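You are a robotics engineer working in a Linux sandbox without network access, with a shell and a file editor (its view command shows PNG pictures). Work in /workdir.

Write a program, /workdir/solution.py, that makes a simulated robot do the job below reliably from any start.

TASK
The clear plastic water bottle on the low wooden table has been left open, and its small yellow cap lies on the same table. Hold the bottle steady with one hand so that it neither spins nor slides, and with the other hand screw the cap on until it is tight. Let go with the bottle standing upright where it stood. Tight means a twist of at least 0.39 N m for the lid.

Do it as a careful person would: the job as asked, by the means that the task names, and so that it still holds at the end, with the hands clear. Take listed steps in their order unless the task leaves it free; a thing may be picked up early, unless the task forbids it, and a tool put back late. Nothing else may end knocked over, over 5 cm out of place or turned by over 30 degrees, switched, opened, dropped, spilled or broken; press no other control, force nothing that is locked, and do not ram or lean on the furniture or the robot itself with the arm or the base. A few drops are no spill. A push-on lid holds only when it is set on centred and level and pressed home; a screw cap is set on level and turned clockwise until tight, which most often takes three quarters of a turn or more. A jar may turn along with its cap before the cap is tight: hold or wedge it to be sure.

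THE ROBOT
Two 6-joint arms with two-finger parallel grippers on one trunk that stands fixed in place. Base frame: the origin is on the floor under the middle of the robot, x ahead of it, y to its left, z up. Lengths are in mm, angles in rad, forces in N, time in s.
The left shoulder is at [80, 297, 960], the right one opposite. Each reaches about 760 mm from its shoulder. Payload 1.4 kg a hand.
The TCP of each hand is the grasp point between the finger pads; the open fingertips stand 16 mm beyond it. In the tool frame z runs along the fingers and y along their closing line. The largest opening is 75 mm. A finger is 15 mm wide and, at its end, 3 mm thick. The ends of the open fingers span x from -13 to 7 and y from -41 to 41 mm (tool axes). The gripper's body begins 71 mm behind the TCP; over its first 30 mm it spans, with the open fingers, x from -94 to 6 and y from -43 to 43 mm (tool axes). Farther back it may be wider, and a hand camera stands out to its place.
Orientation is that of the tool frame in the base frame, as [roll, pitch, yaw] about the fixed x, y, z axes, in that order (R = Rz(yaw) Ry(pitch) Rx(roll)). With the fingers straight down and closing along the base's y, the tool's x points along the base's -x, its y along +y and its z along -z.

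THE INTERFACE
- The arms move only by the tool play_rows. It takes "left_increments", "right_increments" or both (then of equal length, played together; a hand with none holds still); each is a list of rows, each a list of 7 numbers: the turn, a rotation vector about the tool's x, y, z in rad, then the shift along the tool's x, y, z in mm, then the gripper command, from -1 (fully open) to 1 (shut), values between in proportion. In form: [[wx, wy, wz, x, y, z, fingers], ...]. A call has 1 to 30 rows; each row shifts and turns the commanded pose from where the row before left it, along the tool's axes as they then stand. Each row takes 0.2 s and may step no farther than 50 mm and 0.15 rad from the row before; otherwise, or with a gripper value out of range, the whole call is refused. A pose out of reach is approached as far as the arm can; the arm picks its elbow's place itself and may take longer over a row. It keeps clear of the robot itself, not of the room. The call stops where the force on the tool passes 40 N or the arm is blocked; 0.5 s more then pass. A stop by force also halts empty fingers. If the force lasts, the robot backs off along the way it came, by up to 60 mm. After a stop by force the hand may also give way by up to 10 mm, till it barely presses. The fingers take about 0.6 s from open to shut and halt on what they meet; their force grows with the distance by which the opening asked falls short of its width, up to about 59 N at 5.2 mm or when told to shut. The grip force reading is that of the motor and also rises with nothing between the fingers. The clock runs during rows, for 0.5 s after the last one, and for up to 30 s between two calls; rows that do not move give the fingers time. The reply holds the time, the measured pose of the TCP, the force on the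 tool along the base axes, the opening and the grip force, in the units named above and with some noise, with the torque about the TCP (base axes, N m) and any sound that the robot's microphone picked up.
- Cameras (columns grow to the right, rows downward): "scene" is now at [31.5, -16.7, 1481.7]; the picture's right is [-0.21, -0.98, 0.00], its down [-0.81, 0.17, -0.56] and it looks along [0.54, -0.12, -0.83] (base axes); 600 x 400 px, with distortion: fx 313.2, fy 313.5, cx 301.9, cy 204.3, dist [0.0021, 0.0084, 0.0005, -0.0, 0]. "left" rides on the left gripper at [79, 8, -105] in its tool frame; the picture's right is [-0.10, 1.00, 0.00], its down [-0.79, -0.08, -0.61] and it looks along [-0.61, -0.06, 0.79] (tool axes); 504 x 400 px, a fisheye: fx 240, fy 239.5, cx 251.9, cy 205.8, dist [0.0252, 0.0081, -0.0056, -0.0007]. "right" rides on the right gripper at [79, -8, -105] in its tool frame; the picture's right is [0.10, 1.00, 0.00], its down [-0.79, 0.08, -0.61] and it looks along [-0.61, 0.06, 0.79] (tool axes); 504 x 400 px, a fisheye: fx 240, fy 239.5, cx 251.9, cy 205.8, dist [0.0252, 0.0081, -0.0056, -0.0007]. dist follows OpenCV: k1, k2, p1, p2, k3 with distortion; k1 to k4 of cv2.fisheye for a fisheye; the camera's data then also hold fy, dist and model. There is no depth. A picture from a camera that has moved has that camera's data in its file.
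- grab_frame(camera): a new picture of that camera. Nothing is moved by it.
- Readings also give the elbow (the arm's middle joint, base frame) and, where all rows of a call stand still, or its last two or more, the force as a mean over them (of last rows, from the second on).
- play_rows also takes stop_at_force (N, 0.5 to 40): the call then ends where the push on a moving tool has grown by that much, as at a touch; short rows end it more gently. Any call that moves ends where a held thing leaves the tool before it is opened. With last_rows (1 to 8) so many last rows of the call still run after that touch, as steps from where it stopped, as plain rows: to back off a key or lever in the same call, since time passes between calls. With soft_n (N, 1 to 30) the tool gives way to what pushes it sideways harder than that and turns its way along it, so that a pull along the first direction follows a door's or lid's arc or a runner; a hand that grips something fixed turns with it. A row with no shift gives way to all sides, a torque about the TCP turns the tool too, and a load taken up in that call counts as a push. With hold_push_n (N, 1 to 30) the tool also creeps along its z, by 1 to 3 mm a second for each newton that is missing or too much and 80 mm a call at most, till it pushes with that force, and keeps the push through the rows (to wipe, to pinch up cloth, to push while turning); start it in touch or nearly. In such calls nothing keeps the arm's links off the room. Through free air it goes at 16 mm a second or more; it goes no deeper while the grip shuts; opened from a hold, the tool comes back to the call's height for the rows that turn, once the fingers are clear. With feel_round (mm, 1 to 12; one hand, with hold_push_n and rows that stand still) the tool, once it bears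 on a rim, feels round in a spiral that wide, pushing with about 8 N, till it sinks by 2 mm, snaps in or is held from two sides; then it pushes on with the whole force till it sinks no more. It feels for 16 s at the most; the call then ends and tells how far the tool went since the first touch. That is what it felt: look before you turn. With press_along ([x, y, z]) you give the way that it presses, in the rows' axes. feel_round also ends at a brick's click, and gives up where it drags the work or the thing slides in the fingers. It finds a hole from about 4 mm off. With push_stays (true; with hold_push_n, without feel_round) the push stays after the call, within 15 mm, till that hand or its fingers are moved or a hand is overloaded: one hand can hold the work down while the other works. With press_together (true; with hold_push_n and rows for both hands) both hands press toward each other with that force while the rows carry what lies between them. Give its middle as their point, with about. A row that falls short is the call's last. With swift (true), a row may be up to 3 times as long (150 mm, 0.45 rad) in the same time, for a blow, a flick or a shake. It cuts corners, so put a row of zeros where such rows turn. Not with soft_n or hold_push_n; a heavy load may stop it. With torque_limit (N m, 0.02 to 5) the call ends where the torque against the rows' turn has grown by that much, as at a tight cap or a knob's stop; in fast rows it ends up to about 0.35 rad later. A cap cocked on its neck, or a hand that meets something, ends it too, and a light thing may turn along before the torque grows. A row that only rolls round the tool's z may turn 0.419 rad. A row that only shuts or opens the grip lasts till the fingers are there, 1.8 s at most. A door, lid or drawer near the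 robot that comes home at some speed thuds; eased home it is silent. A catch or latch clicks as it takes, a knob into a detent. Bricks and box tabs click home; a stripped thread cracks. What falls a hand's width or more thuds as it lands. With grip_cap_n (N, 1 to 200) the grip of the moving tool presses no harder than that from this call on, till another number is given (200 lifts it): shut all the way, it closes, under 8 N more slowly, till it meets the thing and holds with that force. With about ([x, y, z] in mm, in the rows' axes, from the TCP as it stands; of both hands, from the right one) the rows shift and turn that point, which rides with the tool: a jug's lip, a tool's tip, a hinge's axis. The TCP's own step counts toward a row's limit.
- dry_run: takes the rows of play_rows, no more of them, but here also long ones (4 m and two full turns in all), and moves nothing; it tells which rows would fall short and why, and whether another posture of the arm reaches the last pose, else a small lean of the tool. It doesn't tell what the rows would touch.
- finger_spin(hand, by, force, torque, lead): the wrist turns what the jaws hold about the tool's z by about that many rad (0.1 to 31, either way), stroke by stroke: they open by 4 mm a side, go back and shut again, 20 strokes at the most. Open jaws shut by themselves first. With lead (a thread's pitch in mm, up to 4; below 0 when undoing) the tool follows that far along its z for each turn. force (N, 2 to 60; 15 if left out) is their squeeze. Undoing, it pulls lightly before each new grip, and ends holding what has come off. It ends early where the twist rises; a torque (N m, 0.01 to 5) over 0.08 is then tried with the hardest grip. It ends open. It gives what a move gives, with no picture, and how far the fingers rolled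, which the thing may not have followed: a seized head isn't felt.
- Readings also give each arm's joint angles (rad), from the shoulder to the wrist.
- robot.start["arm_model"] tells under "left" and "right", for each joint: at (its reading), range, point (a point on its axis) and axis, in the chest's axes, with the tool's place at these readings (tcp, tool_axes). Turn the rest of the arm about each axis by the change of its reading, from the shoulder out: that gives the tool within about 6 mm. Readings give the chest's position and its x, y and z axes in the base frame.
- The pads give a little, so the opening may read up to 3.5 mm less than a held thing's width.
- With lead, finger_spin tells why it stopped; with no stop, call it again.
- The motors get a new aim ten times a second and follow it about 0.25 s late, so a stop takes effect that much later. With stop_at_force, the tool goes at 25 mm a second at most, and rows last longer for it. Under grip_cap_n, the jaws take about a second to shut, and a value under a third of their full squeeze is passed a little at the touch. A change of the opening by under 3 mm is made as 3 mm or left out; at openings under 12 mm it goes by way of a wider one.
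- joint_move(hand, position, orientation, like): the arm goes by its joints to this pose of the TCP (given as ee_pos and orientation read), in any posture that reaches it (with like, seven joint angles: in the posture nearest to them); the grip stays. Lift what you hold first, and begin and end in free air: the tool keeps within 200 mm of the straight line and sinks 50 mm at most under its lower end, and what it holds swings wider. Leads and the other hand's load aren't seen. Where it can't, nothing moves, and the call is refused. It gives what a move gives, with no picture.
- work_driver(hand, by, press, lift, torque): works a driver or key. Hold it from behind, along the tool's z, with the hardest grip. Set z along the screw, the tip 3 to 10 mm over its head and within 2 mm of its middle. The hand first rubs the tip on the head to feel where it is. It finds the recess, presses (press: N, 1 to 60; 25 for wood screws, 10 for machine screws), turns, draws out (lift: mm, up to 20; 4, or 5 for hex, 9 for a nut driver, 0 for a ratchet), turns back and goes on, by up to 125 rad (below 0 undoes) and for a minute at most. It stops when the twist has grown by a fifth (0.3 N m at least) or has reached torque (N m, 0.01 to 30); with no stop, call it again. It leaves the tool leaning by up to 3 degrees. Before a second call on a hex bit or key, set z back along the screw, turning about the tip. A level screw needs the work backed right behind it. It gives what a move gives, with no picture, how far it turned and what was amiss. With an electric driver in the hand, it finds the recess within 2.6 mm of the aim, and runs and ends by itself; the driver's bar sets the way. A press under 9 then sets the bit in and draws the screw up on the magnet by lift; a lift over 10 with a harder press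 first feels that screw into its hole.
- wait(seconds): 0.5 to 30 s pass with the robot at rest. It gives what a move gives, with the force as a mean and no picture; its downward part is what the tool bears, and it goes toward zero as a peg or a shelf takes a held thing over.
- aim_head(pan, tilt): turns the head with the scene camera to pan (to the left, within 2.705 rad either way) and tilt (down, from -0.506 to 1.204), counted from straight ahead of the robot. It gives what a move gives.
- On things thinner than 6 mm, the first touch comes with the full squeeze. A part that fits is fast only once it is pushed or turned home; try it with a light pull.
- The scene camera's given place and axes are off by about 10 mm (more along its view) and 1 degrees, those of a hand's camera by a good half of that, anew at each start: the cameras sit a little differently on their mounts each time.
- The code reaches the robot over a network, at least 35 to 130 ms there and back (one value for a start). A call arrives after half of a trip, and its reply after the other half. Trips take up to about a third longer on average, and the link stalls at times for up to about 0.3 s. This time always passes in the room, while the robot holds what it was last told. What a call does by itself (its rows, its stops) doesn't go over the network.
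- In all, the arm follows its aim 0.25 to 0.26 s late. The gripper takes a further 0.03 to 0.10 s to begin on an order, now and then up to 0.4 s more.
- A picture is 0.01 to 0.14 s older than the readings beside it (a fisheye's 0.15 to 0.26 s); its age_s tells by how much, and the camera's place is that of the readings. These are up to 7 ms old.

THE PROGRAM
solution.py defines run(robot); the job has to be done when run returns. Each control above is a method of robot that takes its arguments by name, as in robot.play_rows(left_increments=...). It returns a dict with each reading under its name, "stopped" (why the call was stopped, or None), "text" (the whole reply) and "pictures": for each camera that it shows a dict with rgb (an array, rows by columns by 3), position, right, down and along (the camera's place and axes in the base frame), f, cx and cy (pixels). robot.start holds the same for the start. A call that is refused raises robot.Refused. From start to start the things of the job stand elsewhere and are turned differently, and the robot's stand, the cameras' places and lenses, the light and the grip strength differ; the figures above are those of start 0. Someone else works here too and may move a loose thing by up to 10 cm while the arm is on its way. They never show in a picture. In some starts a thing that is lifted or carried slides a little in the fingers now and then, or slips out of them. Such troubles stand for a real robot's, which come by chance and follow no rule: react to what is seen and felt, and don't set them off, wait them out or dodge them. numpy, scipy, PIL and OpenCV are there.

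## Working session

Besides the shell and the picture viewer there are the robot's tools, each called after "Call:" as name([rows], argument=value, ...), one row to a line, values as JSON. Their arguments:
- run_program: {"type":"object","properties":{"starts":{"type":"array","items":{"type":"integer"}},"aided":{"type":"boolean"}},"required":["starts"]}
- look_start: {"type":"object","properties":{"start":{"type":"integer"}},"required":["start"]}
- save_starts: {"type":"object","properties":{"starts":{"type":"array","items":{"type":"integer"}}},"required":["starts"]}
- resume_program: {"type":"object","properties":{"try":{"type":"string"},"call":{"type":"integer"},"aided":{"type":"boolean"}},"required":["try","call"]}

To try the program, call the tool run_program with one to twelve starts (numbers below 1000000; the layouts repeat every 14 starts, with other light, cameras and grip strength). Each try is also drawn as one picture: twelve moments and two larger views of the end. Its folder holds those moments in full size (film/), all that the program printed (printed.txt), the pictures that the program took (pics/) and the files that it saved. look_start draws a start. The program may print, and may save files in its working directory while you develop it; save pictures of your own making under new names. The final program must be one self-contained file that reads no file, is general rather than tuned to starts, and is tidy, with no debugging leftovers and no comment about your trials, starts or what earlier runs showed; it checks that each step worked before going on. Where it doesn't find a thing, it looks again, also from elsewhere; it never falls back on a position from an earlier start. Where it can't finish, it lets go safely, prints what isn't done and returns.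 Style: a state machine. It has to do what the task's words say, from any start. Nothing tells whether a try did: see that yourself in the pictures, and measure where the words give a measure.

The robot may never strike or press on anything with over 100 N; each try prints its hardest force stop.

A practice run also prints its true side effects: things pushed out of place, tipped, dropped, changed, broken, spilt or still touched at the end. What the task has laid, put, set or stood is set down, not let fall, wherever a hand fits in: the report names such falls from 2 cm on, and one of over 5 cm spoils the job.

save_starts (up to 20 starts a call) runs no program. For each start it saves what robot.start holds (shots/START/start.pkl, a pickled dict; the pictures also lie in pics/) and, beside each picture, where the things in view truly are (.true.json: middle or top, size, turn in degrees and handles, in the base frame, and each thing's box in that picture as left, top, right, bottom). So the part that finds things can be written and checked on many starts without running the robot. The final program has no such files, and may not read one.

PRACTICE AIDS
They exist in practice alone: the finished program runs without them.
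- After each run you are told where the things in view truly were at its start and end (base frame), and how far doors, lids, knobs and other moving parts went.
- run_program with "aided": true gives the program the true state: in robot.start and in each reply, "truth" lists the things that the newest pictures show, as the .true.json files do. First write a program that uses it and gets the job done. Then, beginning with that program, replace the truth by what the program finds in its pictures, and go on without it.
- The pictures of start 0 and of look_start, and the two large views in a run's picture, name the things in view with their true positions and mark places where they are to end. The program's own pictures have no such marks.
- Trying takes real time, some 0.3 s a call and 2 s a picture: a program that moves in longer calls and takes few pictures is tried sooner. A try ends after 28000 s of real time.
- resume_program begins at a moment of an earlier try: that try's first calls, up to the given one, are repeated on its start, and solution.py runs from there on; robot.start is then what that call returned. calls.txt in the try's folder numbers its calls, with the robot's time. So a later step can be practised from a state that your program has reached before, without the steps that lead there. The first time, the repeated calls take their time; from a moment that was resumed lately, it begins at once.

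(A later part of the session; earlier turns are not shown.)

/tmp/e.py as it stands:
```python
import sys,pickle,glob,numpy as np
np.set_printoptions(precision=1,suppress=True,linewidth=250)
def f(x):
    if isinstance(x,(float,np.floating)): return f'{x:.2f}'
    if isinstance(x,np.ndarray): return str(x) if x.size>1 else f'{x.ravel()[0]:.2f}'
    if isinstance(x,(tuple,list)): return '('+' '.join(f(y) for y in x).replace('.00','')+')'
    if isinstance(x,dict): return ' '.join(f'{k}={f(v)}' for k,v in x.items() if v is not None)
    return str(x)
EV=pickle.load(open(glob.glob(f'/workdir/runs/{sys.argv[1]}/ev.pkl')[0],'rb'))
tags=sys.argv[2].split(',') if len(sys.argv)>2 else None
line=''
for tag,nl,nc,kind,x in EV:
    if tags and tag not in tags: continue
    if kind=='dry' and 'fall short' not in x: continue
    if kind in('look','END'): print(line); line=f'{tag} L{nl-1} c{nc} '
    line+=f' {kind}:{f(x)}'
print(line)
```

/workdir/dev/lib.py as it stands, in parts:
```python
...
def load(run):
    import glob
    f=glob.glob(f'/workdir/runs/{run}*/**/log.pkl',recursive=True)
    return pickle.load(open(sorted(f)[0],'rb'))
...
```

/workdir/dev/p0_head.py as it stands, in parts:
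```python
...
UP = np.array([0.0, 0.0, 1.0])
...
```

```bash
cd /workdir; python3 /tmp/e.py 016_start8 | tail -22 | cut -c1-700; echo ------; python3 /tmp/e.py 016_start12 | tail -16| cut -c1-700; echo -----; python3 /tmp/e.py 016_start11 | tail -18| cut -c1-700; cat /tmp/c.py /tmp/v.py
```

```text
aim_cap L18 c58  END:held=[ 2.8  0.  12.5] tilt=45.00 twist=0.00 stroke=[80. 25.] neck=[461.6 122.8 649.6] settle:1.16 off:[-2.7 -1.1 26.6] off:[-2.3 -0.  23.8] off:[-1.9 -0.5 20.8] off:[-0.3  1.  18.5] off:[-1.  -0.4 15.5] off:[-1.2  1.3 14.1] off:[-0.6  0.1 13.6]
set_on L19 c66  look:(right [456.4 117.2 674. ] water bottle=((456 118 557) -153 0) lid=((456 118 663) -153 0)) seek_collar:([461.8 123.4 648.7] 0.94) gap_over_collar:6.11
set_on L19 c66  END:held=[ 2.8  0.  12.5] tilt=45.00 twist=0.00 stroke=[80. 25.] neck=[461.6 122.8 649.6] tq:(31 0.11 0.01) tq:(26 0.13 -0.01)
turn_cap L19 c68  END:held=[ 2.8  0.  12.5] tilt=45.00 twist=0.01 stroke=[80. 25.] neck=[461.6 122.8 649.6]
regrip L20 c70  look:(right [454.1 118.7 673.9] water bottle=((456 117 557) -153 0) lid=((456 118 663) -176 0)) seek:([466.1 124.8 647.2] 0.92) update:(True [462.6 123.1 648.3]) gap_over_collar:5.59
regrip L21 c72  look:(right [466.7 121.3 687.7] water bottle=((456 117 557) -153 0) lid=((456 118 663) -176 0)) seek:([457.  120.3 651.6] 0.92) update:(True [457.4 122.6 650.6]) gap_over_collar:4.49 settle:1.24
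regrip L21 c77  END:held=[ 5.2 -0.  13.4] tilt=45.00 twist=0.01 stroke=[80. 25.] neck=[461.6 122.8 649.6] tq:(63 0.09 -0.10) tq:(45 0.14 0.07) tq:(27 0.09 -0.14) tq:(25 0.09 -0.02)
turn_cap L21 c81  END:held=[ 5.2 -0.  13.4] tilt=45.00 twist=-0.00 stroke=[80. 25.] neck=[461.6 122.8 649.6]
regrip L22 c83  look:(right [454.2 118.  674.2] water bottle=((456 118 557) -153 0) lid=((457 117 662) 129 0)) seek:([465.3 123.5 648. ] 0.94) update:(True [463.6 122.8 648.5]) gap_over_collar:5.14
regrip L23 c85  look:(right [463.6 122.4 685.8] water bottle=((456 118 557) -153 0) lid=((457 117 662) 129 0)) seek:([458.  119.1 652.2] 0.90) update:(True [458.2 121.5 651.2]) gap_over_collar:3.84 settle:2.08
regrip L23 c91  END:held=[ 5.2  0.  13. ] tilt=45.00 twist=-0.00 stroke=[80. 25.] neck=[461.6 122.8 649.6] tq:(63 0.09 -0.05) tq:(44 0.11 -0.04) tq:(27 0.09 0.03) tq:(26 0.07 -0.08)
turn_cap L23 c95  END:held=[ 5.2  0.  13. ] tilt=45.00 twist=0.02 stroke=[80. 25.] neck=[461.6 122.8 649.6]
regrip L24 c97  look:(right [454.3 119.1 674.6] water bottle=((457 118 557) -152 0) lid=((457 118 662) 75 0)) seek:([465.4 124.8 647.8] 0.96) update:(True [463.8 123.8 648.4]) gap_over_collar:4.40
regrip L25 c99  look:(right [463.  119.9 683.1] water bottle=((457 118 557) -152 0) lid=((457 118 662) 75 0)) seek:([458.1 119.5 652.7] 0.83) update:(True [458.3 121.1 652. ]) gap_over_collar:3.39 settle:1.05
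regrip L25 c101  END:held=[ 2.6  0.  12.4] tilt=45.00 twist=0.02 stroke=[80. 25.] neck=[461.6 122.8 649.6] tq:(62 0.11 -0.08) tq:(43 0.09 -0.10) tq:(25 0.13 -0.05)
turn_cap L25 c104  END:held=[ 2.6  0.  12.4] tilt=45.00 twist=0.04 stroke=[80. 25.] neck=[461.6 122.8 649.6]
regrip L26 c106  look:(right [454.8 119.4 674.1] water bottle=((457 117 557) -152 1) lid=((458 117 661) 22 1)) seek:([466.3 122.9 647.9] 1) update:(True [464.9 122.5 648.3]) gap_over_collar:3.84
regrip L27 c108  look:(right [463.9 120.  690. ] water bottle=((457 118 557) -152 1) lid=((458 117 661) 22 1)) seek:([458.8 119.3 652. ] 0.94) update:(True [458.9 120.4 651.6]) gap_over_collar:2.72 settle:0.55
regrip L27 c113  END:held=[ 4.7 -0.  13.3] tilt=45.00 twist=0.04 stroke=[80. 25.] neck=[461.6 122.8 649.6] tq:(63 0.07 0.01) tq:(45 0.12 0.02) tq:(27 0.09 -0.08) tq:(26 0.11 -0.07)
turn_cap L27 c117  END:held=[ 4.7 -0.  13.3] tilt=45.00 twist=0.04 stroke=[80. 25.] neck=[461.6 122.8 649.6]
regrip L28 c119  look:(right [454.3 117.6 673.4] water bottle=((458 118 557) -152 0) lid=((458 118 660) -32 0)) seek:([467.9 124.6 647.6] 1) update:(True [465.5 123.3 648.4]) gap_over_collar:3.60
stand_down L28 c126  END:held=[ 4.7 -0.  13.3] tilt=45.00 twist=0.04 stroke=[80. 25.] neck=[461.6 122.8 649.6]
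------
aim_cap L15 c49  look:(right [439.8 154.3 689.6] water bottle=((445 155 557) -125 0) lid=((438 149 672) -152 1)) seek_collar:([450.1 165.2 655.1] 0.92) update:(True [448.5 163.4 656. ]) fit_outline:([444.8 159.8 678.4] [-0. -0.  1.] 0.90)
aim_cap L15 c49  END:held=[ 2.6  0.  13.2] tilt=45.00 twist=0.00 stroke=[80. 35.] neck=[448.5 163.4 656. ] off:[-4.7  0.4 22.8] settle:1.12 off:[-0.9  1.1 24.7] off:[-0.5 -2.1 22.1] off:[ 0.7 -0.5 19.7] off:[ 2.  -0.5 19.9] off:[ 3.3  0.2 19.9] off:[ 4.3 -0.5 19.7] off:[ 5.4  0.3 19.5]
set_on L16 c58  look:(right [446.6 162.1 686.7] water bottle=((445 156 557) -125 1) lid=((447 156 670) -153 2)) seek_collar:([447.9 167.4 655.1] 0.88) gap_over_collar:11.77 off:[-3.3  0.6 20.6]
set_on L16 c59  END:held=[ 2.6  0.  13.2] tilt=45.00 twist=0.00 stroke=[80. 35.] neck=[448.5 163.4 656. ] settle:1.19
aim_cap L17 c63  look:(right [438.3 153.7 690. ] water bottle=((445 156 557) -125 0) lid=((437 148 672) -152 1)) seek_collar:([451.8 169.  654. ] 0.89) update:(True [448.9 164.7 655.8]) fit_outline:([443.2 159.2 678.4] [0. 0. 1.] 0.88) settle:0.97
aim_cap L18 c67  look:(right [438.8 154.6 690. ] water bottle=((445 156 557) -125 0) lid=((438 149 672) -152 0)) seek_collar:([451.4 169.5 654. ] 0.91) update:(True [449.  165.8 655.6]) fit_outline:([443.8 160.2 678.8] [-0. -0.  1.] 0.90)
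aim_cap L18 c67  END:held=[ 2.6 -0.  13.2] tilt=45.00 twist=0.00 stroke=[80. 35.] neck=[449.  165.8 655.6] settle:1.22 off:[-4.5  0.  25.3] off:[-4.3 -0.4 23.7] off:[-4.4  1.6 20.4] off:[-2.6 -1.  19.9] off:[-0.2  1.8 20. ] off:[-0.1 -1.4 16.3] off:[-0.4  1.7 13.7]
set_on L19 c75  look:(right [443.  160.2 680.5] water bottle=((445 155 557) -125 1) lid=((444 155 663) -153 1)) seek_collar:([447.4 165.3 655.2] 0.93) gap_over_collar:5.64
set_on L19 c75  END:held=[ 2.6 -0.  13.2] tilt=45.00 twist=0.00 stroke=[80. 35.] neck=[449.  165.8 655.6] tq:(36 0.12 -0.07)
turn_cap L19 c76  END:held=[ 2.6 -0.  13.2] tilt=45.00 twist=0.00 stroke=[80. 35.] neck=[449.  165.8 655.6]
regrip L20 c78  look:(right [440.3 158.8 675. ] water bottle=((445 155 557) -125 0) lid=((444 155 663) -165 0)) seek:([450.6 167.5 653.6] 0.90) update:(True [449.1 166.3 654.2]) gap_over_collar:5.71
regrip L21 c80  look:(right [451.7 160.5 690.6] water bottle=((445 155 557) -125 0) lid=((444 155 663) -165 0)) seek:([447.  162.9 655.9] 0.81) update:(True [447.2 164.7 655.1]) gap_over_collar:3.94 settle:0.81
regrip L21 c82  END:held=[ 4.  -0.  12.4] tilt=45.00 twist=0.00 stroke=[80. 35.] neck=[449.  165.8 655.6] tq:(63 0.10 0.02) tq:(44 0.12 0.02) tq:(37 0.14 0.03)
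turn_cap L21 c85  END:held=[ 4.  -0.  12.4] tilt=45.00 twist=0.01 stroke=[80. 35.] neck=[449.  165.8 655.6]
regrip L22 c87  look:(right [443.8 163.9 684.5] water bottle=((445 157 557) -124 1) lid=((445 159 663) 152 1)) seek:([452.8 172.7 652.9] 0.94) update:(True [449.4 169.5 654.6]) gap_over_collar:5.27 odd:(right hand out of reach, approached as far as the arm can: row 1 (row 1: the arm would meet the other arm; short by 11.0 mm and 0.017 rad)) odd:(right hand out of reach, approached as far as the arm can: row 2 (row 2: the arm would meet the other arm; short by 27.0 mm and 0.0 rad))
stand_down L22 c94  END:held=[ 4.  -0.  12.4] tilt=45.00 twist=0.01 stroke=[80. 35.] neck=[449.  165.8 655.6]
-----
locate_bottle L2 c4  look:(left [411.4 216.5 747.6] water bottle=((466 -34 556) -90 0) lid=((490 -120 456) 180 0)) find_bottle:[468.9 -53.3 642.9] fit_collar:([470.8 -58.1 640.9] 0.98) update:(True [469.8 -53.6 642.4])
locate_bottle L2 c4  END:twist=0.00
hold_bottle L3 c6  look:(left [411.4  94.6 715. ] water bottle=((466 -34 556) -90 0) lid=((490 -120 456) 180 0)) seek_collar:([467.  -52.3 649.5] 0.99) update:(True [464.  -42.7 650.2])
hold_bottle L4 c8  look:(left [405.4  96.9 639.4] water bottle=((466 -34 556) -90 0) lid=((490 -120 456) 180 0)) seek_collar:([474.4 -67.7 656.3] 0.98) update:(True [463.1 -39.4 651.3])
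hold_bottle L5 c10  look:(left [421.3  69.5 552.8] water bottle=((466 -34 556) -90 0) lid=((490 -120 456) 180 0)) seek_collar:([460.9 -36.4 650.4] 0.97) update:(True [461.8 -38.3 651.4]) settle:1.22
hold_bottle L6 c13  look:(left [437.6  19.2 522.7] water bottle=((466 -34 556) -90 0) lid=((490 -120 456) 180 0)) label_scores:[0.3 0.4 0.5 0.5 0.6 0.6 0.7 0.7 0.8 0.9 1.  0.8 0.7 0.7 0.6 0.6 0.5 0.5 0.4 0.4 0.4] settle:1.77
hold_bottle L6 c16  END:twist=0.00
locate_cap L7 c19  look:(right [ 460.6 -139.3  737.2] water bottle=((467 -34 557) -90 0) lid=((490 -120 456) 180 0)) find_cap:[ 486.8 -120.6  465.9] update:(True [ 489.9 -119.1  456.4])
locate_cap L7 c19  END:twist=0.00
take_cap L8 c22  look:(right [ 483.2 -155.4  582.4] water bottle=((467 -34 557) -90 0) lid=((490 -120 456) 180 0)) seek:([ 490.  -110.9  446.1] 0.99) update:(True [ 489.4 -116.2  450.6])
take_cap L9 c24  look:(right [ 487.3 -134.5  513.7] water bottle=((467 -34 556) -90 0) lid=((490 -120 456) 180 0)) seek:([ 489.2 -108.8  449. ] 0.78) update:(True [ 488.8 -113.1  450.8]) odd:(the right forearm leant on something, up to 38 N hardest press of base, trunk or arm so far: 38 N) odd:(the right forearm leant on something, up to 47 N hardest press of base, trunk or arm so far: 46 N stops so far: 1, the hardest at 40 N stopped in row 4 (right hand): the force on the tool passed its limit at 40 N (the readings are from after the stop); the commanded pose is now the measured one) settle:30.16 odd:(hardest press of base, trunk or arm so far: 46 N stops so far: 1, the hardest at 40 N)
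take_cap L10 c27  look:(right [ 512.7 -124.5  492.9] water bottle=((467 -34 557) -90 0) lid=((490 -120 456) 180 0)) seek:([ 488.9 -107.5  449.1] 0.61) update:(True [ 489.  -111.   450.2]) odd:(the right forearm leant on something, up to 44 N hardest press of base, trunk or arm so far: 46 N stops so far: 2, the hardest at 40 N stopped in row 6 (right hand): the arm was blocked (forearm on something outside); the commanded pose is now the measured one) settle:44.32 odd:(the right forearm leant on something, up to 5 N hardest press of base, trunk or arm so far: 46 N stops so far: 2, the hardest at 40 N) odd:(the right forearm leant on something, up to 5 N hardest press of base, trunk or arm so 
take_cap L10 c34  END:held=[22.8  0.  27.2] tilt=45.00 twist=0.00 odd:(hardest press of base, trunk or arm so far: 46 N stops so far: 3, the hardest at 40 N) odd:(hardest press of base, trunk or arm so far: 46 N stops so far: 3, the hardest at 40 N) odd:(hardest press of base, trunk or arm so far: 46 N stops so far: 3, the hardest at 40 N)
locate_cap L11 c37  look:(right [ 459.8 -124.3  745.4] water bottle=((467 -34 557) -90 0) lid=((490 -120 456) 180 0)) find_cap:[ 489.1 -119.6  462.6] update:(True [ 491.4 -118.8  455.9])
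locate_cap L11 c37  END:held=[22.8  0.  27.2] tilt=45.00 twist=0.00 odd:(hardest press of base, trunk or arm so far: 46 N stops so far: 3, the hardest at 40 N) odd:(hardest press of base, trunk or arm so far: 46 N stops so far: 3, the hardest at 40 N) odd:(hardest press of base, trunk or arm so far: 46 N stops so far: 3, the hardest at 40 N)
take_cap L12 c40  look:(right [ 486.4 -152.5  580.3] water bottle=((467 -34 556) -90 0) lid=((490 -120 456) 180 0)) seek:([ 489.5 -108.6  445.6] 0.99) update:(True [ 488.9 -114.9  451. ]) odd:(hardest press of base, trunk or arm so far: 46 N stops so far: 3, the hardest at 40 N) odd:(hardest press of base, trunk or arm so far: 46 N stops so far: 3, the hardest at 40 N)
take_cap L13 c42  look:(right [ 485.8 -135.5  516.4] water bottle=((467 -34 556) -90 0) lid=((490 -120 456) 180 0)) seek:([ 489.4 -108.9  448.9] 0.84) update:(True [ 489.  -112.3  450.4]) odd:(the right forearm leant on something, up to 16 N hardest press of base, trunk or arm so far: 46 N stops so far: 4, the hardest at 40 N stopped in row 3 (right hand): the arm was blocked (forearm on something outside); the commanded pose is now the measured one) odd:(hardest press of base, trunk or arm so far: 46 N stops so far: 4, the hardest at 40 N) odd:(hardest press of base, trunk or arm so far: 46 N stops so far: 4, the hardest at 40 N) odd:(hardest press of base, trunk or arm so far: 46 N stops s
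stand_down L13 c49  END:held=[22.8  0.  27.2] tilt=45.00 twist=0.00
import sys; sys.path.insert(0,'/workdir/dev')
from lib import *
import glob
np.set_printoptions(precision=1,suppress=True,linewidth=200)
st,C=pickle.load(open(glob.glob(f'/workdir/runs/{sys.argv[1]}*/calls.pkl')[0],'rb')); h=sys.argv[3] if len(sys.argv)>3 else 'right'
sel=sys.argv[2]
for i,c in enumerate(C):
    r=c[3]
    if (sel[0].isdigit() and eval(sel.replace(':','<=i<'))) or c[0] in sel.split(','):
        rows=np.array(c[2].get(h+'_increments',[[0]*7])); R=Rot.from_euler('xyz',r[h+'_orientation']).as_matrix()
        print(i,c[0],c[1][:4],len(rows),'cmd',R@rows[:,3:6].sum(0),'p',r[h+'_ee_pos'],'az/tilt',np.degrees([np.arctan2(R[1,2],R[0,2]),np.arccos(-R[2,2])]),'F',r[h+'_force'],'T',r[h+'_wrist_torque'],'w',r[h+'_width'],*[l[:230] for l in r['text'].split('\n') if 'reach' in l or 'stop' in l or 'sound' in l or 'heard' in l])
import sys; sys.path.insert(0,'/workdir/dev')
from lib import *
L=load(sys.argv[1])
print([ (i,l['tag']) for i,l in enumerate(L)])
idx=eval(sys.argv[2])
if len(sys.argv)>3:
    sheet([cv2.resize((255*(L[i]['view']['rgb'][95:245,165:345]/255.)**.7).astype('uint8'),None,fx=2.8,fy=2.8,interpolation=cv2.INTER_CUBIC) for i in idx],3)
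else: sheet([L[i]['view']['rgb'] for i in idx],3)
```

```bash
cd /workdir; python3 /tmp/c.py 016_start8 117:127 | cut -c1-330; echo; python3 /tmp/c.py 016_start12 82:95 | cut -c1-330; echo;  python3 /tmp/c.py 016_start11 19:30 | cut -c1-330; python3 - <<'E'
import pickle,numpy as np
np.set_printoptions(precision=2,suppress=True,linewidth=200)
for run,rng in (('016_start8',range(104,124)),('016_start12',range(76,92)),('016_start11',range(19,30))):
    st,C=pickle.load(open(f'/workdir/runs/{run}/calls.pkl','rb'))
    for i in rng: print(i,C[i][0],np.array(C[i][3]['right_joint angles']),C[i][3]['right_elbow'])
    print()
print(st['arm_model']['right'])
E
```

```text
117 regrip play 4 cmd [0. 0. 0.] p [454.3, 117.6, 673.4] az/tilt [27.6 44.7] F [0.4, -0.2, -0.1] T [-0.02, -0.02, 0.01] w 60.3
118 regrip wait 1 cmd [0. 0. 0.] p [454.3, 117.6, 673.4] az/tilt [27.6 44.7] F [-0.2, -0.5, -0.2] T [0.03, 0.04, -0.02] w 60.3
119 regrip play 11 cmd [ 6.   2.7 11.6] p [469.9, 124.0, 694.8] az/tilt [79.9 47.8] F [-7.2, -4.4, 3.7] T [-0.01, -0.09, -0.08] w 60.3
120 regrip play 11 cmd [-11.4   3.6 -11.4] p [456.4, 118.9, 679.6] az/tilt [26.8 47.1] F [-5.2, -5.6, 4.1] T [0.1, -0.04, 0.14] w 60.3
121 stand_down play 4 cmd [0. 0. 0.] p [456.2, 119.9, 680.3] az/tilt [27.1 47.2] F [-3.4, -3.6, 1.9] T [0.05, -0.04, 0.07] w 60.3
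122 stand_down play 4 cmd [ 2.3  2.3 75.1] p [458.2, 122.3, 747.5] az/tilt [27.  47.1] F [4.1, 4.0, -2.5] T [0.06, -0.02, 0.1] w 60.3
123 stand_down play 1 cmd [0. 0. 0.] p [458.0, 122.1, 747.2] az/tilt [27.  47.1] F [2.9, 3.9, -2.8] T [0.04, -0.05, 0.06] w 60.3
124 stand_down play 1 cmd [0. 0. 0.] p [457.8, 122.1, 747.3] az/tilt [27.  47.1] F [3.1, 2.8, -2.0] T [0.02, -0.03, 0.01] w 60.3
125 stand_down play 1 cmd [0. 0. 0.] p [457.8, 122.1, 747.3] az/tilt [27.  47.1] F [2.9, 2.8, -2.8] T [0.06, -0.04, 0.06] w 60.3

82 turn_cap play 6 cmd [3.8 4.1 9.7] p [443.9, 160.6, 681.2] az/tilt [61.6 46.2] F [3.2, 1.6, 0.5] T [-0.06, 0.17, 0.1] w 30.4
83 turn_cap play 6 cmd [-0.4  1.8 -1.6] p [441.3, 161.7, 681.4] az/tilt [43.8 46. ] F [-5.3, -6.3, 4.7] T [0.15, 0.03, 0.12] w 30.4
84 turn_cap play 4 cmd [-0.1  1.1 -0.8] p [440.5, 162.6, 681.4] az/tilt [36.4 45.9] F [-4.5, -6.3, 3.6] T [0.18, 0.03, 0.14] w 30.4
85 regrip play 4 cmd [0. 0. 0.] p [443.8, 163.8, 684.5] az/tilt [35.4 46.7] F [-1.6, -2.4, 3.8] T [-0.02, 0.1, 0.01] w 60.4
86 regrip wait 1 cmd [0. 0. 0.] p [443.8, 163.9, 684.5] az/tilt [35.6 46.7] F [-2.6, -3.4, 2.5] T [0.0, 0.07, 0.06] w 60.4
87 regrip play 9 cmd [ 5.2 -4.2  6.4] p [444.2, 164.3, 685.0] az/tilt [35.6 46.8] F [-2.8, -3.4, 3.0] T [0.04, 0.08, 0.05] w 60.4 right hand out of reach, approached as far as the arm can: row 1 (row 1: the arm would meet the other arm; short by 11.0 mm and 0.017 rad)
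88 regrip play 2 cmd [-1.6 -1.4 -2.1] p [444.7, 164.9, 685.3] az/tilt [35.6 47. ] F [-1.3, -2.3, 1.9] T [0.03, 0.02, 0.04] w 60.4
89 stand_down play 4 cmd [0. 0. 0.] p [444.7, 164.9, 685.2] az/tilt [35.6 47. ] F [-0.8, -1.8, 1.6] T [0.01, 0.04, -0.01] w 60.4
90 stand_down play 3 cmd [-0.2 -0.3 56.6] p [444.5, 164.5, 684.9] az/tilt [35.5 46.9] F [-0.3, -1.6, 1.5] T [0.11, 0.02, 0.03] w 60.4 right hand out of reach, approached as far as the arm can: row 2 (row 2: the arm would meet the other arm; short by 27.0 mm and 0.0 rad)
91 stand_down play 1 cmd [0. 0. 0.] p [444.4, 164.5, 684.8] az/tilt [35.5 46.9] F [-0.8, -2.6, 1.9] T [0.13, 0.02, 0.02] w 60.4
92 stand_down play 1 cmd [0. 0. 0.] p [444.3, 164.6, 684.7] az/tilt [35.5 46.9] F [-2.9, -2.9, 1.9] T [0.05, 0.03, 0.05] w 60.4
93 stand_down play 1 cmd [0. 0. 0.] p [444.4, 164.5, 684.7] az/tilt [35.5 46.9] F [-1.5, -2.0, 1.7] T [0.07, 0.02, 0.0] w 60.4

19 take_cap play 13 cmd [30.4 -6.8  0.8] p [487.1, -158.3, 735.3] az/tilt [79.8 43.7] F [-7.4, 1.3, 2.4] T [-0.1, 0.04, -0.05] w 50.0
20 take_cap play 7 cmd [  -4.2    4.2 -154.2] p [483.2, -155.5, 582.3] az/tilt [81.4 44.4] F [-4.5, -0.2, 5.2] T [-0.09, 0.07, -0.05] w 50.0
21 take_cap wait 1 cmd [0. 0. 0.] p [483.2, -155.4, 582.4] az/tilt [81.4 44.4] F [-3.0, 1.0, 3.3] T [-0.09, 0.03, -0.05] w 50.0
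22 take_cap play 4 cmd [  1.8  19.1 -68.2] p [487.3, -134.6, 513.6] az/tilt [81.6 44.3] F [-4.1, -1.3, 5.0] T [0.05, 0.04, 0.01] w 50.0
23 take_cap wait 1 cmd [0. 0. 0.] p [487.3, -134.5, 513.7] az/tilt [81.6 44.3] F [-3.5, -0.7, 3.1] T [0.06, 0.06, 0.03] w 50.0
24 take_cap play 3 cmd [  3.7  15.  -35.5] p [506.8, -124.2, 491.6] az/tilt [75.9 46.1] F [-24.9, -4.4, 20.8] T [0.2, -0.76, 0.03] w 50.0
25 take_cap play 6 cmd [-20.8   3.9 -16.2] p [513.2, -124.1, 493.2] az/tilt [74.2 46.6] F [-0.3, -0.4, -0.2] T [0.01, -0.08, -0.01] w 50.0 stops so far: 1, the hardest at 40 N stopped in row 4 (right hand): the force on the tool passed its limit at 40 N (the readings are from after the stop); the commanded pose is now the measur
26 take_cap wait 1 cmd [0. 0. 0.] p [512.7, -124.5, 492.9] az/tilt [74.4 46.5] F [-2.1, 0.2, 1.9] T [0.04, -0.15, 0.02] w 50.0 stops so far: 1, the hardest at 40 N
27 take_cap play 9 cmd [-30.2   9.8 -40.9] p [521.6, -122.5, 491.5] az/tilt [72.  48.1] F [-1.5, -0.6, 1.0] T [0.05, -0.24, -0.02] w 50.0 stops so far: 2, the hardest at 40 N stopped in row 6 (right hand): the arm was blocked (forearm on something outside); the commanded pose is now the measured one
28 take_cap play 4 cmd [0. 0. 0.] p [521.7, -123.0, 491.5] az/tilt [72. 48.] F [-2.8, -0.7, 0.9] T [0.02, -0.23, -0.01] w 0.2 stops so far: 2, the hardest at 40 N
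29 take_cap play 4 cmd [0. 0. 0.] p [521.5, -122.8, 491.4] az/tilt [72.1 48. ] F [-2.1, -0.5, 2.5] T [0.04, -0.19, 0.0] w 50.2 stops so far: 2, the hardest at 40 N
104 regrip [ 0.87  1.2   0.    1.41 -0.22  1.84  0.27] [231.1, -95.8, 1056.2]
105 regrip [ 0.87  1.2   0.    1.41 -0.22  1.84  0.27] [231.1, -95.8, 1056.2]
106 regrip [ 0.7   1.22  0.    1.26 -0.01  1.08 -0.55] [263.7, -127.0, 1050.9]
107 regrip [ 0.7   1.22  0.    1.26 -0.01  1.08 -0.55] [263.7, -127.0, 1050.9]
108 regrip [ 0.7   1.23  0.    1.29 -0.05  1.08 -0.55] [265.0, -125.8, 1048.0]
109 regrip [ 0.7   1.23  0.    1.32 -0.07  1.07 -0.55] [265.0, -125.8, 1048.0]
110 regrip [ 0.7   1.23  0.    1.31 -0.06  1.07 -0.55] [265.0, -125.8, 1048.0]
111 regrip [ 0.7   1.23  0.    1.3  -0.05  1.07 -0.55] [265.0, -125.8, 1048.0]
112 regrip [ 0.7   1.23  0.    1.29 -0.04  1.08 -0.55] [265.0, -125.8, 1048.0]
113 turn_cap [ 0.75  1.19  0.    1.42 -0.23  1.31 -0.26] [254.0, -118.9, 1058.1]
114 turn_cap [ 0.81  1.18  0.    1.45 -0.29  1.57 -0.  ] [242.0, -108.1, 1059.9]
115 turn_cap [ 0.87  1.2   0.    1.41 -0.21  1.83  0.26] [232.0, -96.9, 1056.1]
116 turn_cap [ 0.87  1.2   0.    1.4  -0.2   1.84  0.28] [231.2, -96.1, 1055.9]
117 regrip [ 0.87  1.2   0.    1.4  -0.2   1.84  0.28] [231.2, -96.1, 1055.9]
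118 regrip [ 0.87  1.2   0.    1.4  -0.2   1.84  0.28] [231.2, -96.1, 1055.9]
119 regrip [ 0.7   1.22  0.    1.26 -0.04  1.08 -0.54] [263.9, -127.0, 1052.0]
120 regrip [ 0.88  1.19  0.    1.43 -0.25  1.87  0.26] [228.9, -96.0, 1059.9]
121 stand_down [ 0.88  1.18  0.    1.43 -0.25  1.87  0.26] [228.9, -96.0, 1059.9]
122 stand_down [ 0.88  1.01  0.    1.46 -0.11  1.87  0.26] [215.0, -112.1, 1100.0]
123 stand_down [ 0.88  1.01  0.    1.46 -0.11  1.87  0.27] [215.0, -112.1, 1100.0]

76 regrip [ 0.93  1.25  0.    1.31 -0.22  1.81  0.13] [221.0, -82.3, 1043.2]
77 regrip [ 0.94  1.25  0.    1.31 -0.22  1.81  0.13] [221.0, -82.3, 1043.2]
78 regrip [ 0.78  1.26  0.    1.18 -0.03  1.14 -0.51] [251.9, -107.9, 1040.0]
79 regrip [ 0.78  1.26  0.    1.18 -0.03  1.14 -0.51] [251.9, -107.9, 1040.0]
80 regrip [ 0.79  1.27  0.    1.2  -0.05  1.16 -0.53] [251.0, -106.0, 1038.0]
81 regrip [ 0.79  1.27  0.    1.21 -0.06  1.16 -0.53] [251.0, -106.0, 1038.0]
82 turn_cap [ 0.85  1.24  0.    1.3  -0.19  1.41 -0.26] [238.1, -98.1, 1047.0]
83 turn_cap [ 0.91  1.23  0.    1.3  -0.19  1.68  0.01] [225.0, -88.0, 1046.9]
84 turn_cap [ 0.93  1.24  0.    1.27 -0.15  1.78  0.12] [221.0, -83.0, 1045.1]
85 regrip [ 0.93  1.24  0.    1.26 -0.16  1.8   0.12] [221.0, -83.0, 1045.1]
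86 regrip [ 0.93  1.24  0.    1.26 -0.16  1.8   0.12] [221.2, -82.9, 1043.9]
87 regrip [ 0.93  1.24  0.    1.26 -0.16  1.8   0.12] [221.2, -82.9, 1043.9]
88 regrip [ 0.93  1.25  0.    1.26 -0.16  1.8   0.12] [221.2, -82.9, 1043.9]
89 stand_down [ 0.93  1.25  0.    1.26 -0.16  1.8   0.12] [221.2, -82.9, 1043.9]
90 stand_down [ 0.93  1.25  0.    1.26 -0.16  1.8   0.12] [221.2, -82.9, 1043.9]
91 stand_down [ 0.93  1.25  0.    1.26 -0.16  1.8   0.12] [221.2, -82.9, 1043.9]

19 take_cap [ 0.14  0.85  0.    1.75  0.26  0.86 -1.12] [275.0, -269.0, 1134.8]
20 take_cap [ 0.14  1.32  0.    1.56 -0.02  0.84 -1.11] [333.1, -260.0, 1024.1]
21 take_cap [ 0.14  1.32  0.    1.56 -0.02  0.84 -1.11] [333.1, -260.0, 1024.1]
22 take_cap [ 0.19  1.58  0.    1.31 -0.06  0.85 -1.05] [339.1, -246.0, 956.0]
23 take_cap [ 0.19  1.58  0.    1.31 -0.06  0.85 -1.05] [339.1, -246.0, 956.0]
24 take_cap [ 0.21  1.69  0.    1.2  -0.18  0.87 -1.02] [336.2, -241.0, 927.9]
25 take_cap [ 0.21  1.69  0.    1.2  -0.21  0.87 -1.02] [336.1, -242.1, 928.2]
26 take_cap [ 0.21  1.69  0.    1.2  -0.2   0.87 -1.02] [336.1, -242.1, 928.2]
27 take_cap [ 0.21  1.71  0.    1.19 -0.26  0.87 -1.02] [335.2, -242.0, 923.1]
28 take_cap [ 0.21  1.71  0.    1.18 -0.26  0.87 -1.02] [335.2, -242.0, 923.1]
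29 take_cap [ 0.21  1.71  0.    1.18 -0.26  0.87 -1.02] [335.2, -242.0, 923.1]

{'at': [0.3098, 0.34191, 0.0, 1.84464, 0.95068, 1.56591, 0.31189], 'range': [[-2.58309, 3.01942], [-1.53589, 2.05949], [0.0, 0.0], [0.03491, 3.05433], [-1.53589, 1.53589], [0.03491, 3.10669], [-2.05949, 2.05949]], 'point': [[60.0, -300.0, -40.9], [79.0, -293.9, 0.0], [79.0, -293.9, 0.0], [163.3, -266.9, 248.7], [386.8, -195.3, 156.2], [424.8, -183.2, 82.4], [387.2, -195.1, 46.9]], 'axis': [[0.0, 0.0, 1.0], [-0.3049, 0.9524, 0.0], [0.0, 0.0, 0.0], [-0.3049, 0.9524, 0.0], [-0.3049, 0.9524, 0.0], [-0.9524, -0.3049, -0.0043], [0.0026, 0.0059, -1.0]], 'slides': [False, False, False, False, False, False, False], 'tcp': [343.6, -194.2, -84.2], 'tool_axes': [[-1.0, 0.002, -0.0026], [0.002, 1.0, 0.0059], [0.0026, 0.0059, -1.0]]}
```

View /workdir/runs/016_start11/film.png

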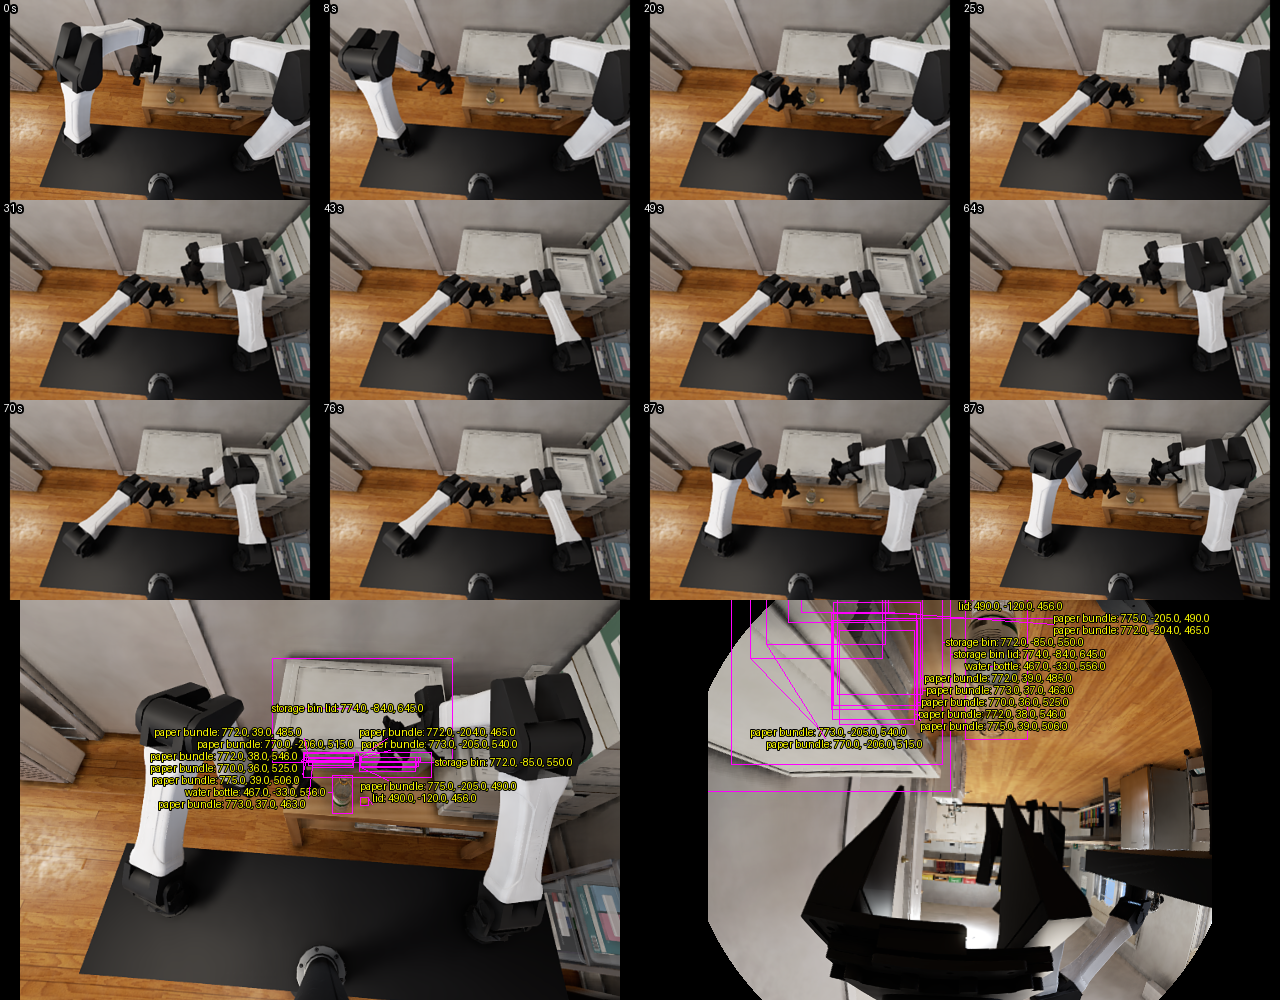

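```bash
cd /workdir/dev; cat e13.py; cat lib.py | head -70; cat > kin.py <<'E'
import numpy as np, pickle, glob
from scipy.spatial.transform import Rotation as Rot
np.set_printoptions(precision=1,suppress=True,linewidth=220)
turn=lambda v:Rot.from_rotvec(v).as_matrix(); tv=lambda m:Rot.from_matrix(m).as_rotvec()
DEG=np.pi/180; UP=np.array([0,0,1.])
def fk(M,q,chest=np.array([0,0,960.])):
    R,s,P,A=np.eye(3),np.zeros(3),[],[]
    for at,p,a,x in zip(M['at'],M['point'],M['axis'],q):
        P.append(R@p+s); A.append(R@a); R=R@turn(np.multiply(a,x-at)); s=P[-1]-R@p
    t=R@M['tcp']+s; P=np.array(P); A=np.array(A)
    return t+chest,Rot.from_matrix(R@np.array(M['tool_axes']).T).as_matrix(),np.c_[np.cross(A,t-P),A].T,P+chest,A
def ik(M,q,p,R):
    q=np.array(q,float)
    for _ in range(60):
        t,Rr,J,_,_=fk(M,q); e=np.r_[p-t,tv(R@Rr.T)]
        d=np.linalg.lstsq(J,e,rcond=None)[0]; q+=d*min(1,.2/(np.abs(d).max()+1e-9))
        if np.abs(d).max()<1e-6: break
    return q
def pointing(az,t): return turn(az*UP)@turn([0,-t,0])@np.diag([-1.,1,-1])
def calls(run): return pickle.load(open(glob.glob(f'/workdir/runs/{run}/calls.pkl')[0],'rb'))
E
cat > e15.py <<'E'
from kin import *
st,C=calls('016_start11'); M=st['arm_model']['right']
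for i in (22,24,25,27):
    r=C[i][3]; t,R,J,P,A=fk(M,r['right_joint angles']); print(i,t,r['right_ee_pos'],'J5',P[4],'J6',P[5],'J7',P[6],'axis5',A[4]*10,'axis6',A[5]*10)
q=C[22][3]['right_joint angles']
for az in range(-20,91,10):
    R=pointing(az*DEG,45*DEG); p=np.array([490,-120,454])-R@[6,0,16]
    qq=ik(M,q,p,R); t,R,J,P,A=fk(M,qq); print(az,qq/DEG,'elbow',P[3],'J5',P[4],'J6',P[5],'J7',P[6])
E
python3 e15.py
```

```text
from lib import *
import sys
np.set_printoptions(precision=2,suppress=True,linewidth=220)
def jac(m,q):
    R=np.eye(3); t=np.zeros(3); P=[];A=[]
    for at,p,a,x in zip(m['at'],m['point'],m['axis'],q):
        P.append(R@p+t); A.append(R@a); R=R@Rot.from_rotvec(np.multiply(a,x-at)).as_matrix(); t=P[-1]-R@p
    return np.c_[np.cross(A,R@m['tcp']+t-P),A].T
def table(run,h='right'):
    st,C=pickle.load(open(f'/workdir/runs/{run}/calls.pkl','rb')); m=st['arm_model'][h]
    aim=np.array(st[h+'_ee_pos']); A=Rot.from_euler('xyz',st[h+'_orientation']).as_matrix(); q0=np.array(st[h+'_joint angles']); out=[]
    for i,c in enumerate(C):
        r=c[3]; rows=np.array(c[2].get(h+'_increments',np.zeros((0,7))))
        for row in rows: aim=aim+A@row[3:6]; A=A@Rot.from_rotvec(row[:3]).as_matrix()
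        R=Rot.from_euler('xyz',r[h+'_orientation']).as_matrix(); q=np.array(r[h+'_joint angles'])
        lag=np.linalg.lstsq(jac(m,q),np.r_[aim-r[h+'_ee_pos'],Rot.from_matrix(A@R.T).as_rotvec()],rcond=None)[0]
        out.append((i,c[0],c[1],len(rows),np.degrees(q-q0)[[0,1,3,4,5,6]],np.degrees(lag)[[0,1,3,4,5,6]])); q0=q
    return out
if __name__=='__main__':
    for o in table(sys.argv[1]):
        if o[1] in sys.argv[2].split(',') and o[3]: print(o[0],o[1][:7],o[3],' '.join(f'{a:6.2f}/{b:5.2f}' for a,b in zip(o[4],o[5])))
import numpy as np, cv2, json, pickle
from scipy.spatial.transform import Rotation as Rot
def unit(v):
    v=np.asarray(v,float); return v/np.linalg.norm(v,axis=-1,keepdims=True)
class Cam:
    def __init__(s,p):
        s.p=np.array(p['position'],float)
        R=np.array([p['right'],p['down'],p['along']],float).T
        u,_,vt=np.linalg.svd(R); s.R=u@vt
        s.f=np.array([p['f'],p.get('fy',p['f'])]); s.c=np.array([p['cx'],p['cy']])
        s.k=np.array(p.get('dist',[0]*5),float); s.fish=p.get('model')=='fisheye'
        s.rgb=p.get('rgb')
    def proj_c(s,q):
        q=np.asarray(q,float)
        if s.fish:
            r=np.hypot(q[...,0],q[...,1])+1e-12; t=np.arctan2(r,q[...,2]); k=s.k
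            td=t*(1+k[0]*t**2+k[1]*t**4+k[2]*t**6+k[3]*t**8)
            return q[...,:2]*(td/r)[...,None]*s.f+s.c
        x=q[...,:2]/q[...,2:]; r2=(x**2).sum(-1,keepdims=True); k=s.k
        return x*(1+k[0]*r2+k[1]*r2**2+k[4]*r2**3)*s.f+s.c
    def proj(s,P): return s.proj_c((np.asarray(P,float)-s.p)@s.R)
    def ray_c(s,uv):
        x=(np.asarray(uv,float)-s.c)/s.f; k=s.k
        if s.fish:
            td=np.linalg.norm(x,axis=-1)+1e-12; t=td.copy()
            for _ in range(8): t=td/(1+k[0]*t**2+k[1]*t**4+k[2]*t**6+k[3]*t**8)
            return np.concatenate([x*(np.sin(t)/td)[...,None],np.cos(t)[...,None]],-1)
        y=x.copy()
        for _ in range(8):
            r2=(y**2).sum(-1,keepdims=True); y=x/(1+k[0]*r2+k[1]*r2**2+k[4]*r2**3)
        return unit(np.concatenate([y,np.ones_like(y[...,:1])],-1))
    def ray(s,uv): return s.ray_c(uv)@s.R.T
def fk(m,q):
    R=np.eye(3); t=np.zeros(3); pts=[]
    for a,p,ax,qq in zip(m['at'],m['point'],m['axis'],q):
        p=np.array(p); pts.append(R@p+t)
        if np.linalg.norm(ax)<.5: continue
        Ri=Rot.from_rotvec(unit(ax)*(qq-a)).as_matrix()
        t=R@(p-Ri@p)+t; R=R@Ri
    return R@np.array(m['tcp'])+t+[0,0,960], R@np.array(m['tool_axes']).T, np.array(pts)+[0,0,960]
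def ik(m,p,R,q0=None):
    from scipy.optimize import least_squares
    idx=[0,1,3,4,5,6]; rg=np.array(m['range'])[idx]
    q0=np.array(m['at'] if q0 is None else q0)
    def full(x):
        q=np.zeros(7); q[idx]=x; return q
    def f(x):
        pp,RR,_=fk(m,full(x)); return np.r_[pp-p,200*Rot.from_matrix(RR@R.T).as_rotvec()]
    r=least_squares(f,np.clip(q0[idx],rg[:,0]+.01,rg[:,1]-.01),bounds=(rg[:,0],rg[:,1]))
    return full(r.x),np.linalg.norm(r.fun)
def shot(i): return pickle.load(open(f'/workdir/shots/{i}/start.pkl','rb'))
def truth(i,c):
    return {t['name']:t for t in json.load(open(f'/workdir/shots/{i}/pics/000_{c}.true.json'))['things']}
def load(run):
    import glob
    f=glob.glob(f'/workdir/runs/{run}*/**/log.pkl',recursive=True)
    return pickle.load(open(sorted(f)[0],'rb'))
def sheet(ims,cols,path='/tmp/a.png'):
    from PIL import Image
    ims=list(ims)
    while len(ims)%cols: ims.append(np.zeros_like(ims[0]))
    Image.fromarray(np.vstack([np.hstack(ims[i:i+cols]) for i in range(0,len(ims),cols)])).save(path)
def plot(x,y,w=250,h=170,yr=None,title=''):
    im=np.full((h,w,3),255,'uint8'); x=np.array(x,float); y=np.array(y,float)
    if y.ndim==1: y=y[:,None]
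    x0,x1=x.min(),x.max()+1e-9; y0,y1=yr or (y.min(),y.max()+1e-9)
    for k in range(y.shape[1]):
        col=[(0,0,200),(200,0,0),(0,150,0),(0,0,0)][k%4]
        P=np.c_[8+(x-x0)/(x1-x0)*(w-16),h-8-(y[:,k]-y0)/(y1-y0)*(h-28)].round().astype(np.int32)
        cv2.polylines(im,[P],False,col,1,cv2.LINE_AA)
22 [ 487.4 -134.3  513.8] [487.3, -134.6, 513.6] J5 [ 455.4 -223.   733.8] J6 [ 514.8 -211.6  675.6] J7 [ 481.4 -194.3  638.1] axis5 [-1.9  9.8 -0. ] axis6 [-9.3 -1.8 -3.1]
24 [ 507.6 -124.2  492. ] [506.8, -124.2, 491.6] J5 [ 452.9 -216.6  706.2] J6 [ 518.2 -202.8  655.4] J7 [ 489.2 -185.6  614.4] axis5 [-2.1  9.8  0. ] axis6 [-8.9 -1.9 -4.2]
25 [ 512.7 -124.5  493.1] [513.2, -124.1, 493.2] J5 [ 452.1 -217.2  705.7] J6 [ 518.7 -203.2  656.7] J7 [ 490.9 -185.9  615. ] axis5 [-2.1  9.8  0. ] axis6 [-8.8 -1.9 -4.4]
27 [ 521.1 -122.1  491.6] [521.6, -122.5, 491.5] J5 [ 450.3 -217.5  699.7] J6 [ 519.2 -203.   654.2] J7 [ 493.5 -185.2  611.3] axis5 [-2.1  9.8  0. ] axis6 [-8.6 -1.8 -4.9]
-20 [ 31.8  98.8   0.   75.8 -26.4 123.7  41.9] elbow [ 298.7 -152.   919.5] J5 [ 368.9 -108.4  681.1] J6 [430.6 -70.2 639. ] J7 [425.5 -96.6 593.3]
-10 [ 30.2  98.5   0.   80.4 -36.3 117.1  30.8] elbow [ 303.  -158.8  920.8] J5 [ 358.9 -126.2  677. ] J6 [425.  -87.9 642.3] J7 [ 422.4 -108.1  593.3]
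0 [ 28.1  98.6   0.   83.4 -43.4 109.5  20.7] elbow [ 307.7 -167.4  920.6] J5 [ 353.2 -143.   673.7] J6 [ 422.6 -106.   644.4] J7 [ 421.4 -120.   593.3]
10 [ 25.9  98.7  -0.   85.2 -47.8 101.1  11.4] elbow [ 312.8 -177.5  920.1] J5 [ 351.7 -158.6  671.6] J6 [ 423.5 -123.8  645.7] J7 [ 422.4 -132.   593.3]
20 [ 23.4  98.8  -0.   86.  -49.7  92.4   2.4] elbow [ 317.8 -188.5  919.7] J5 [ 354.1 -172.7  670.6] J6 [ 427.8 -140.9  646.2] J7 [ 425.5 -143.5  593.3]
30 [ 20.9  98.7  -0.   85.7 -49.1  83.6  -6.5] elbow [ 322.4 -199.8  919.8] J5 [ 360.4 -185.3  670.9] J6 [ 435.3 -156.8  646.1] J7 [ 430.6 -154.3  593.3]
40 [ 18.5  98.6  -0.   84.5 -46.1  75.  -15.6] elbow [ 326.4 -210.9  920.4] J5 [ 370.5 -196.1  672.4] J6 [ 445.8 -171.   645.2] J7 [ 437.5 -164.1  593.3]
50 [ 16.3  98.5  -0.   82.2 -40.5  66.9 -25.2] elbow [ 329.7 -221.   920.8] J5 [ 384.4 -204.9  675.1] J6 [ 459.  -183.1  643.6] J7 [ 445.9 -172.6  593.3]
60 [ 14.5  98.6   0.   78.5 -32.1  59.7 -35.8] elbow [ 332.  -229.7  920.5] J5 [ 402.1 -211.6  678.8] J6 [ 474.6 -192.9  641. ] J7 [ 455.7 -179.4  593.3]
70 [ 13.   99.2   0.   73.1 -20.8  53.6 -47.4] elbow [ 333.3 -236.8  917.9] J5 [ 423.5 -215.9  683.2] J6 [ 491.9 -200.1  637.2] J7 [ 466.6 -184.5  593.3]
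80 [ 12.  100.8  -0.   65.1  -6.5  49.  -60.3] elbow [ 333.2 -242.   910.6] J5 [ 448.4 -217.5  687.5] J6 [ 510.  -204.5  632.1] J7 [ 478.1 -187.6  593.3]
90 [ 11.4 104.3  -0.   53.3  11.2  46.1 -74.1] elbow [ 330.3 -245.7  894.7] J5 [ 476.  -216.3  690.8] J6 [ 528.1 -205.9  625.9] J7 [ 490.  -188.6  593.3]
```

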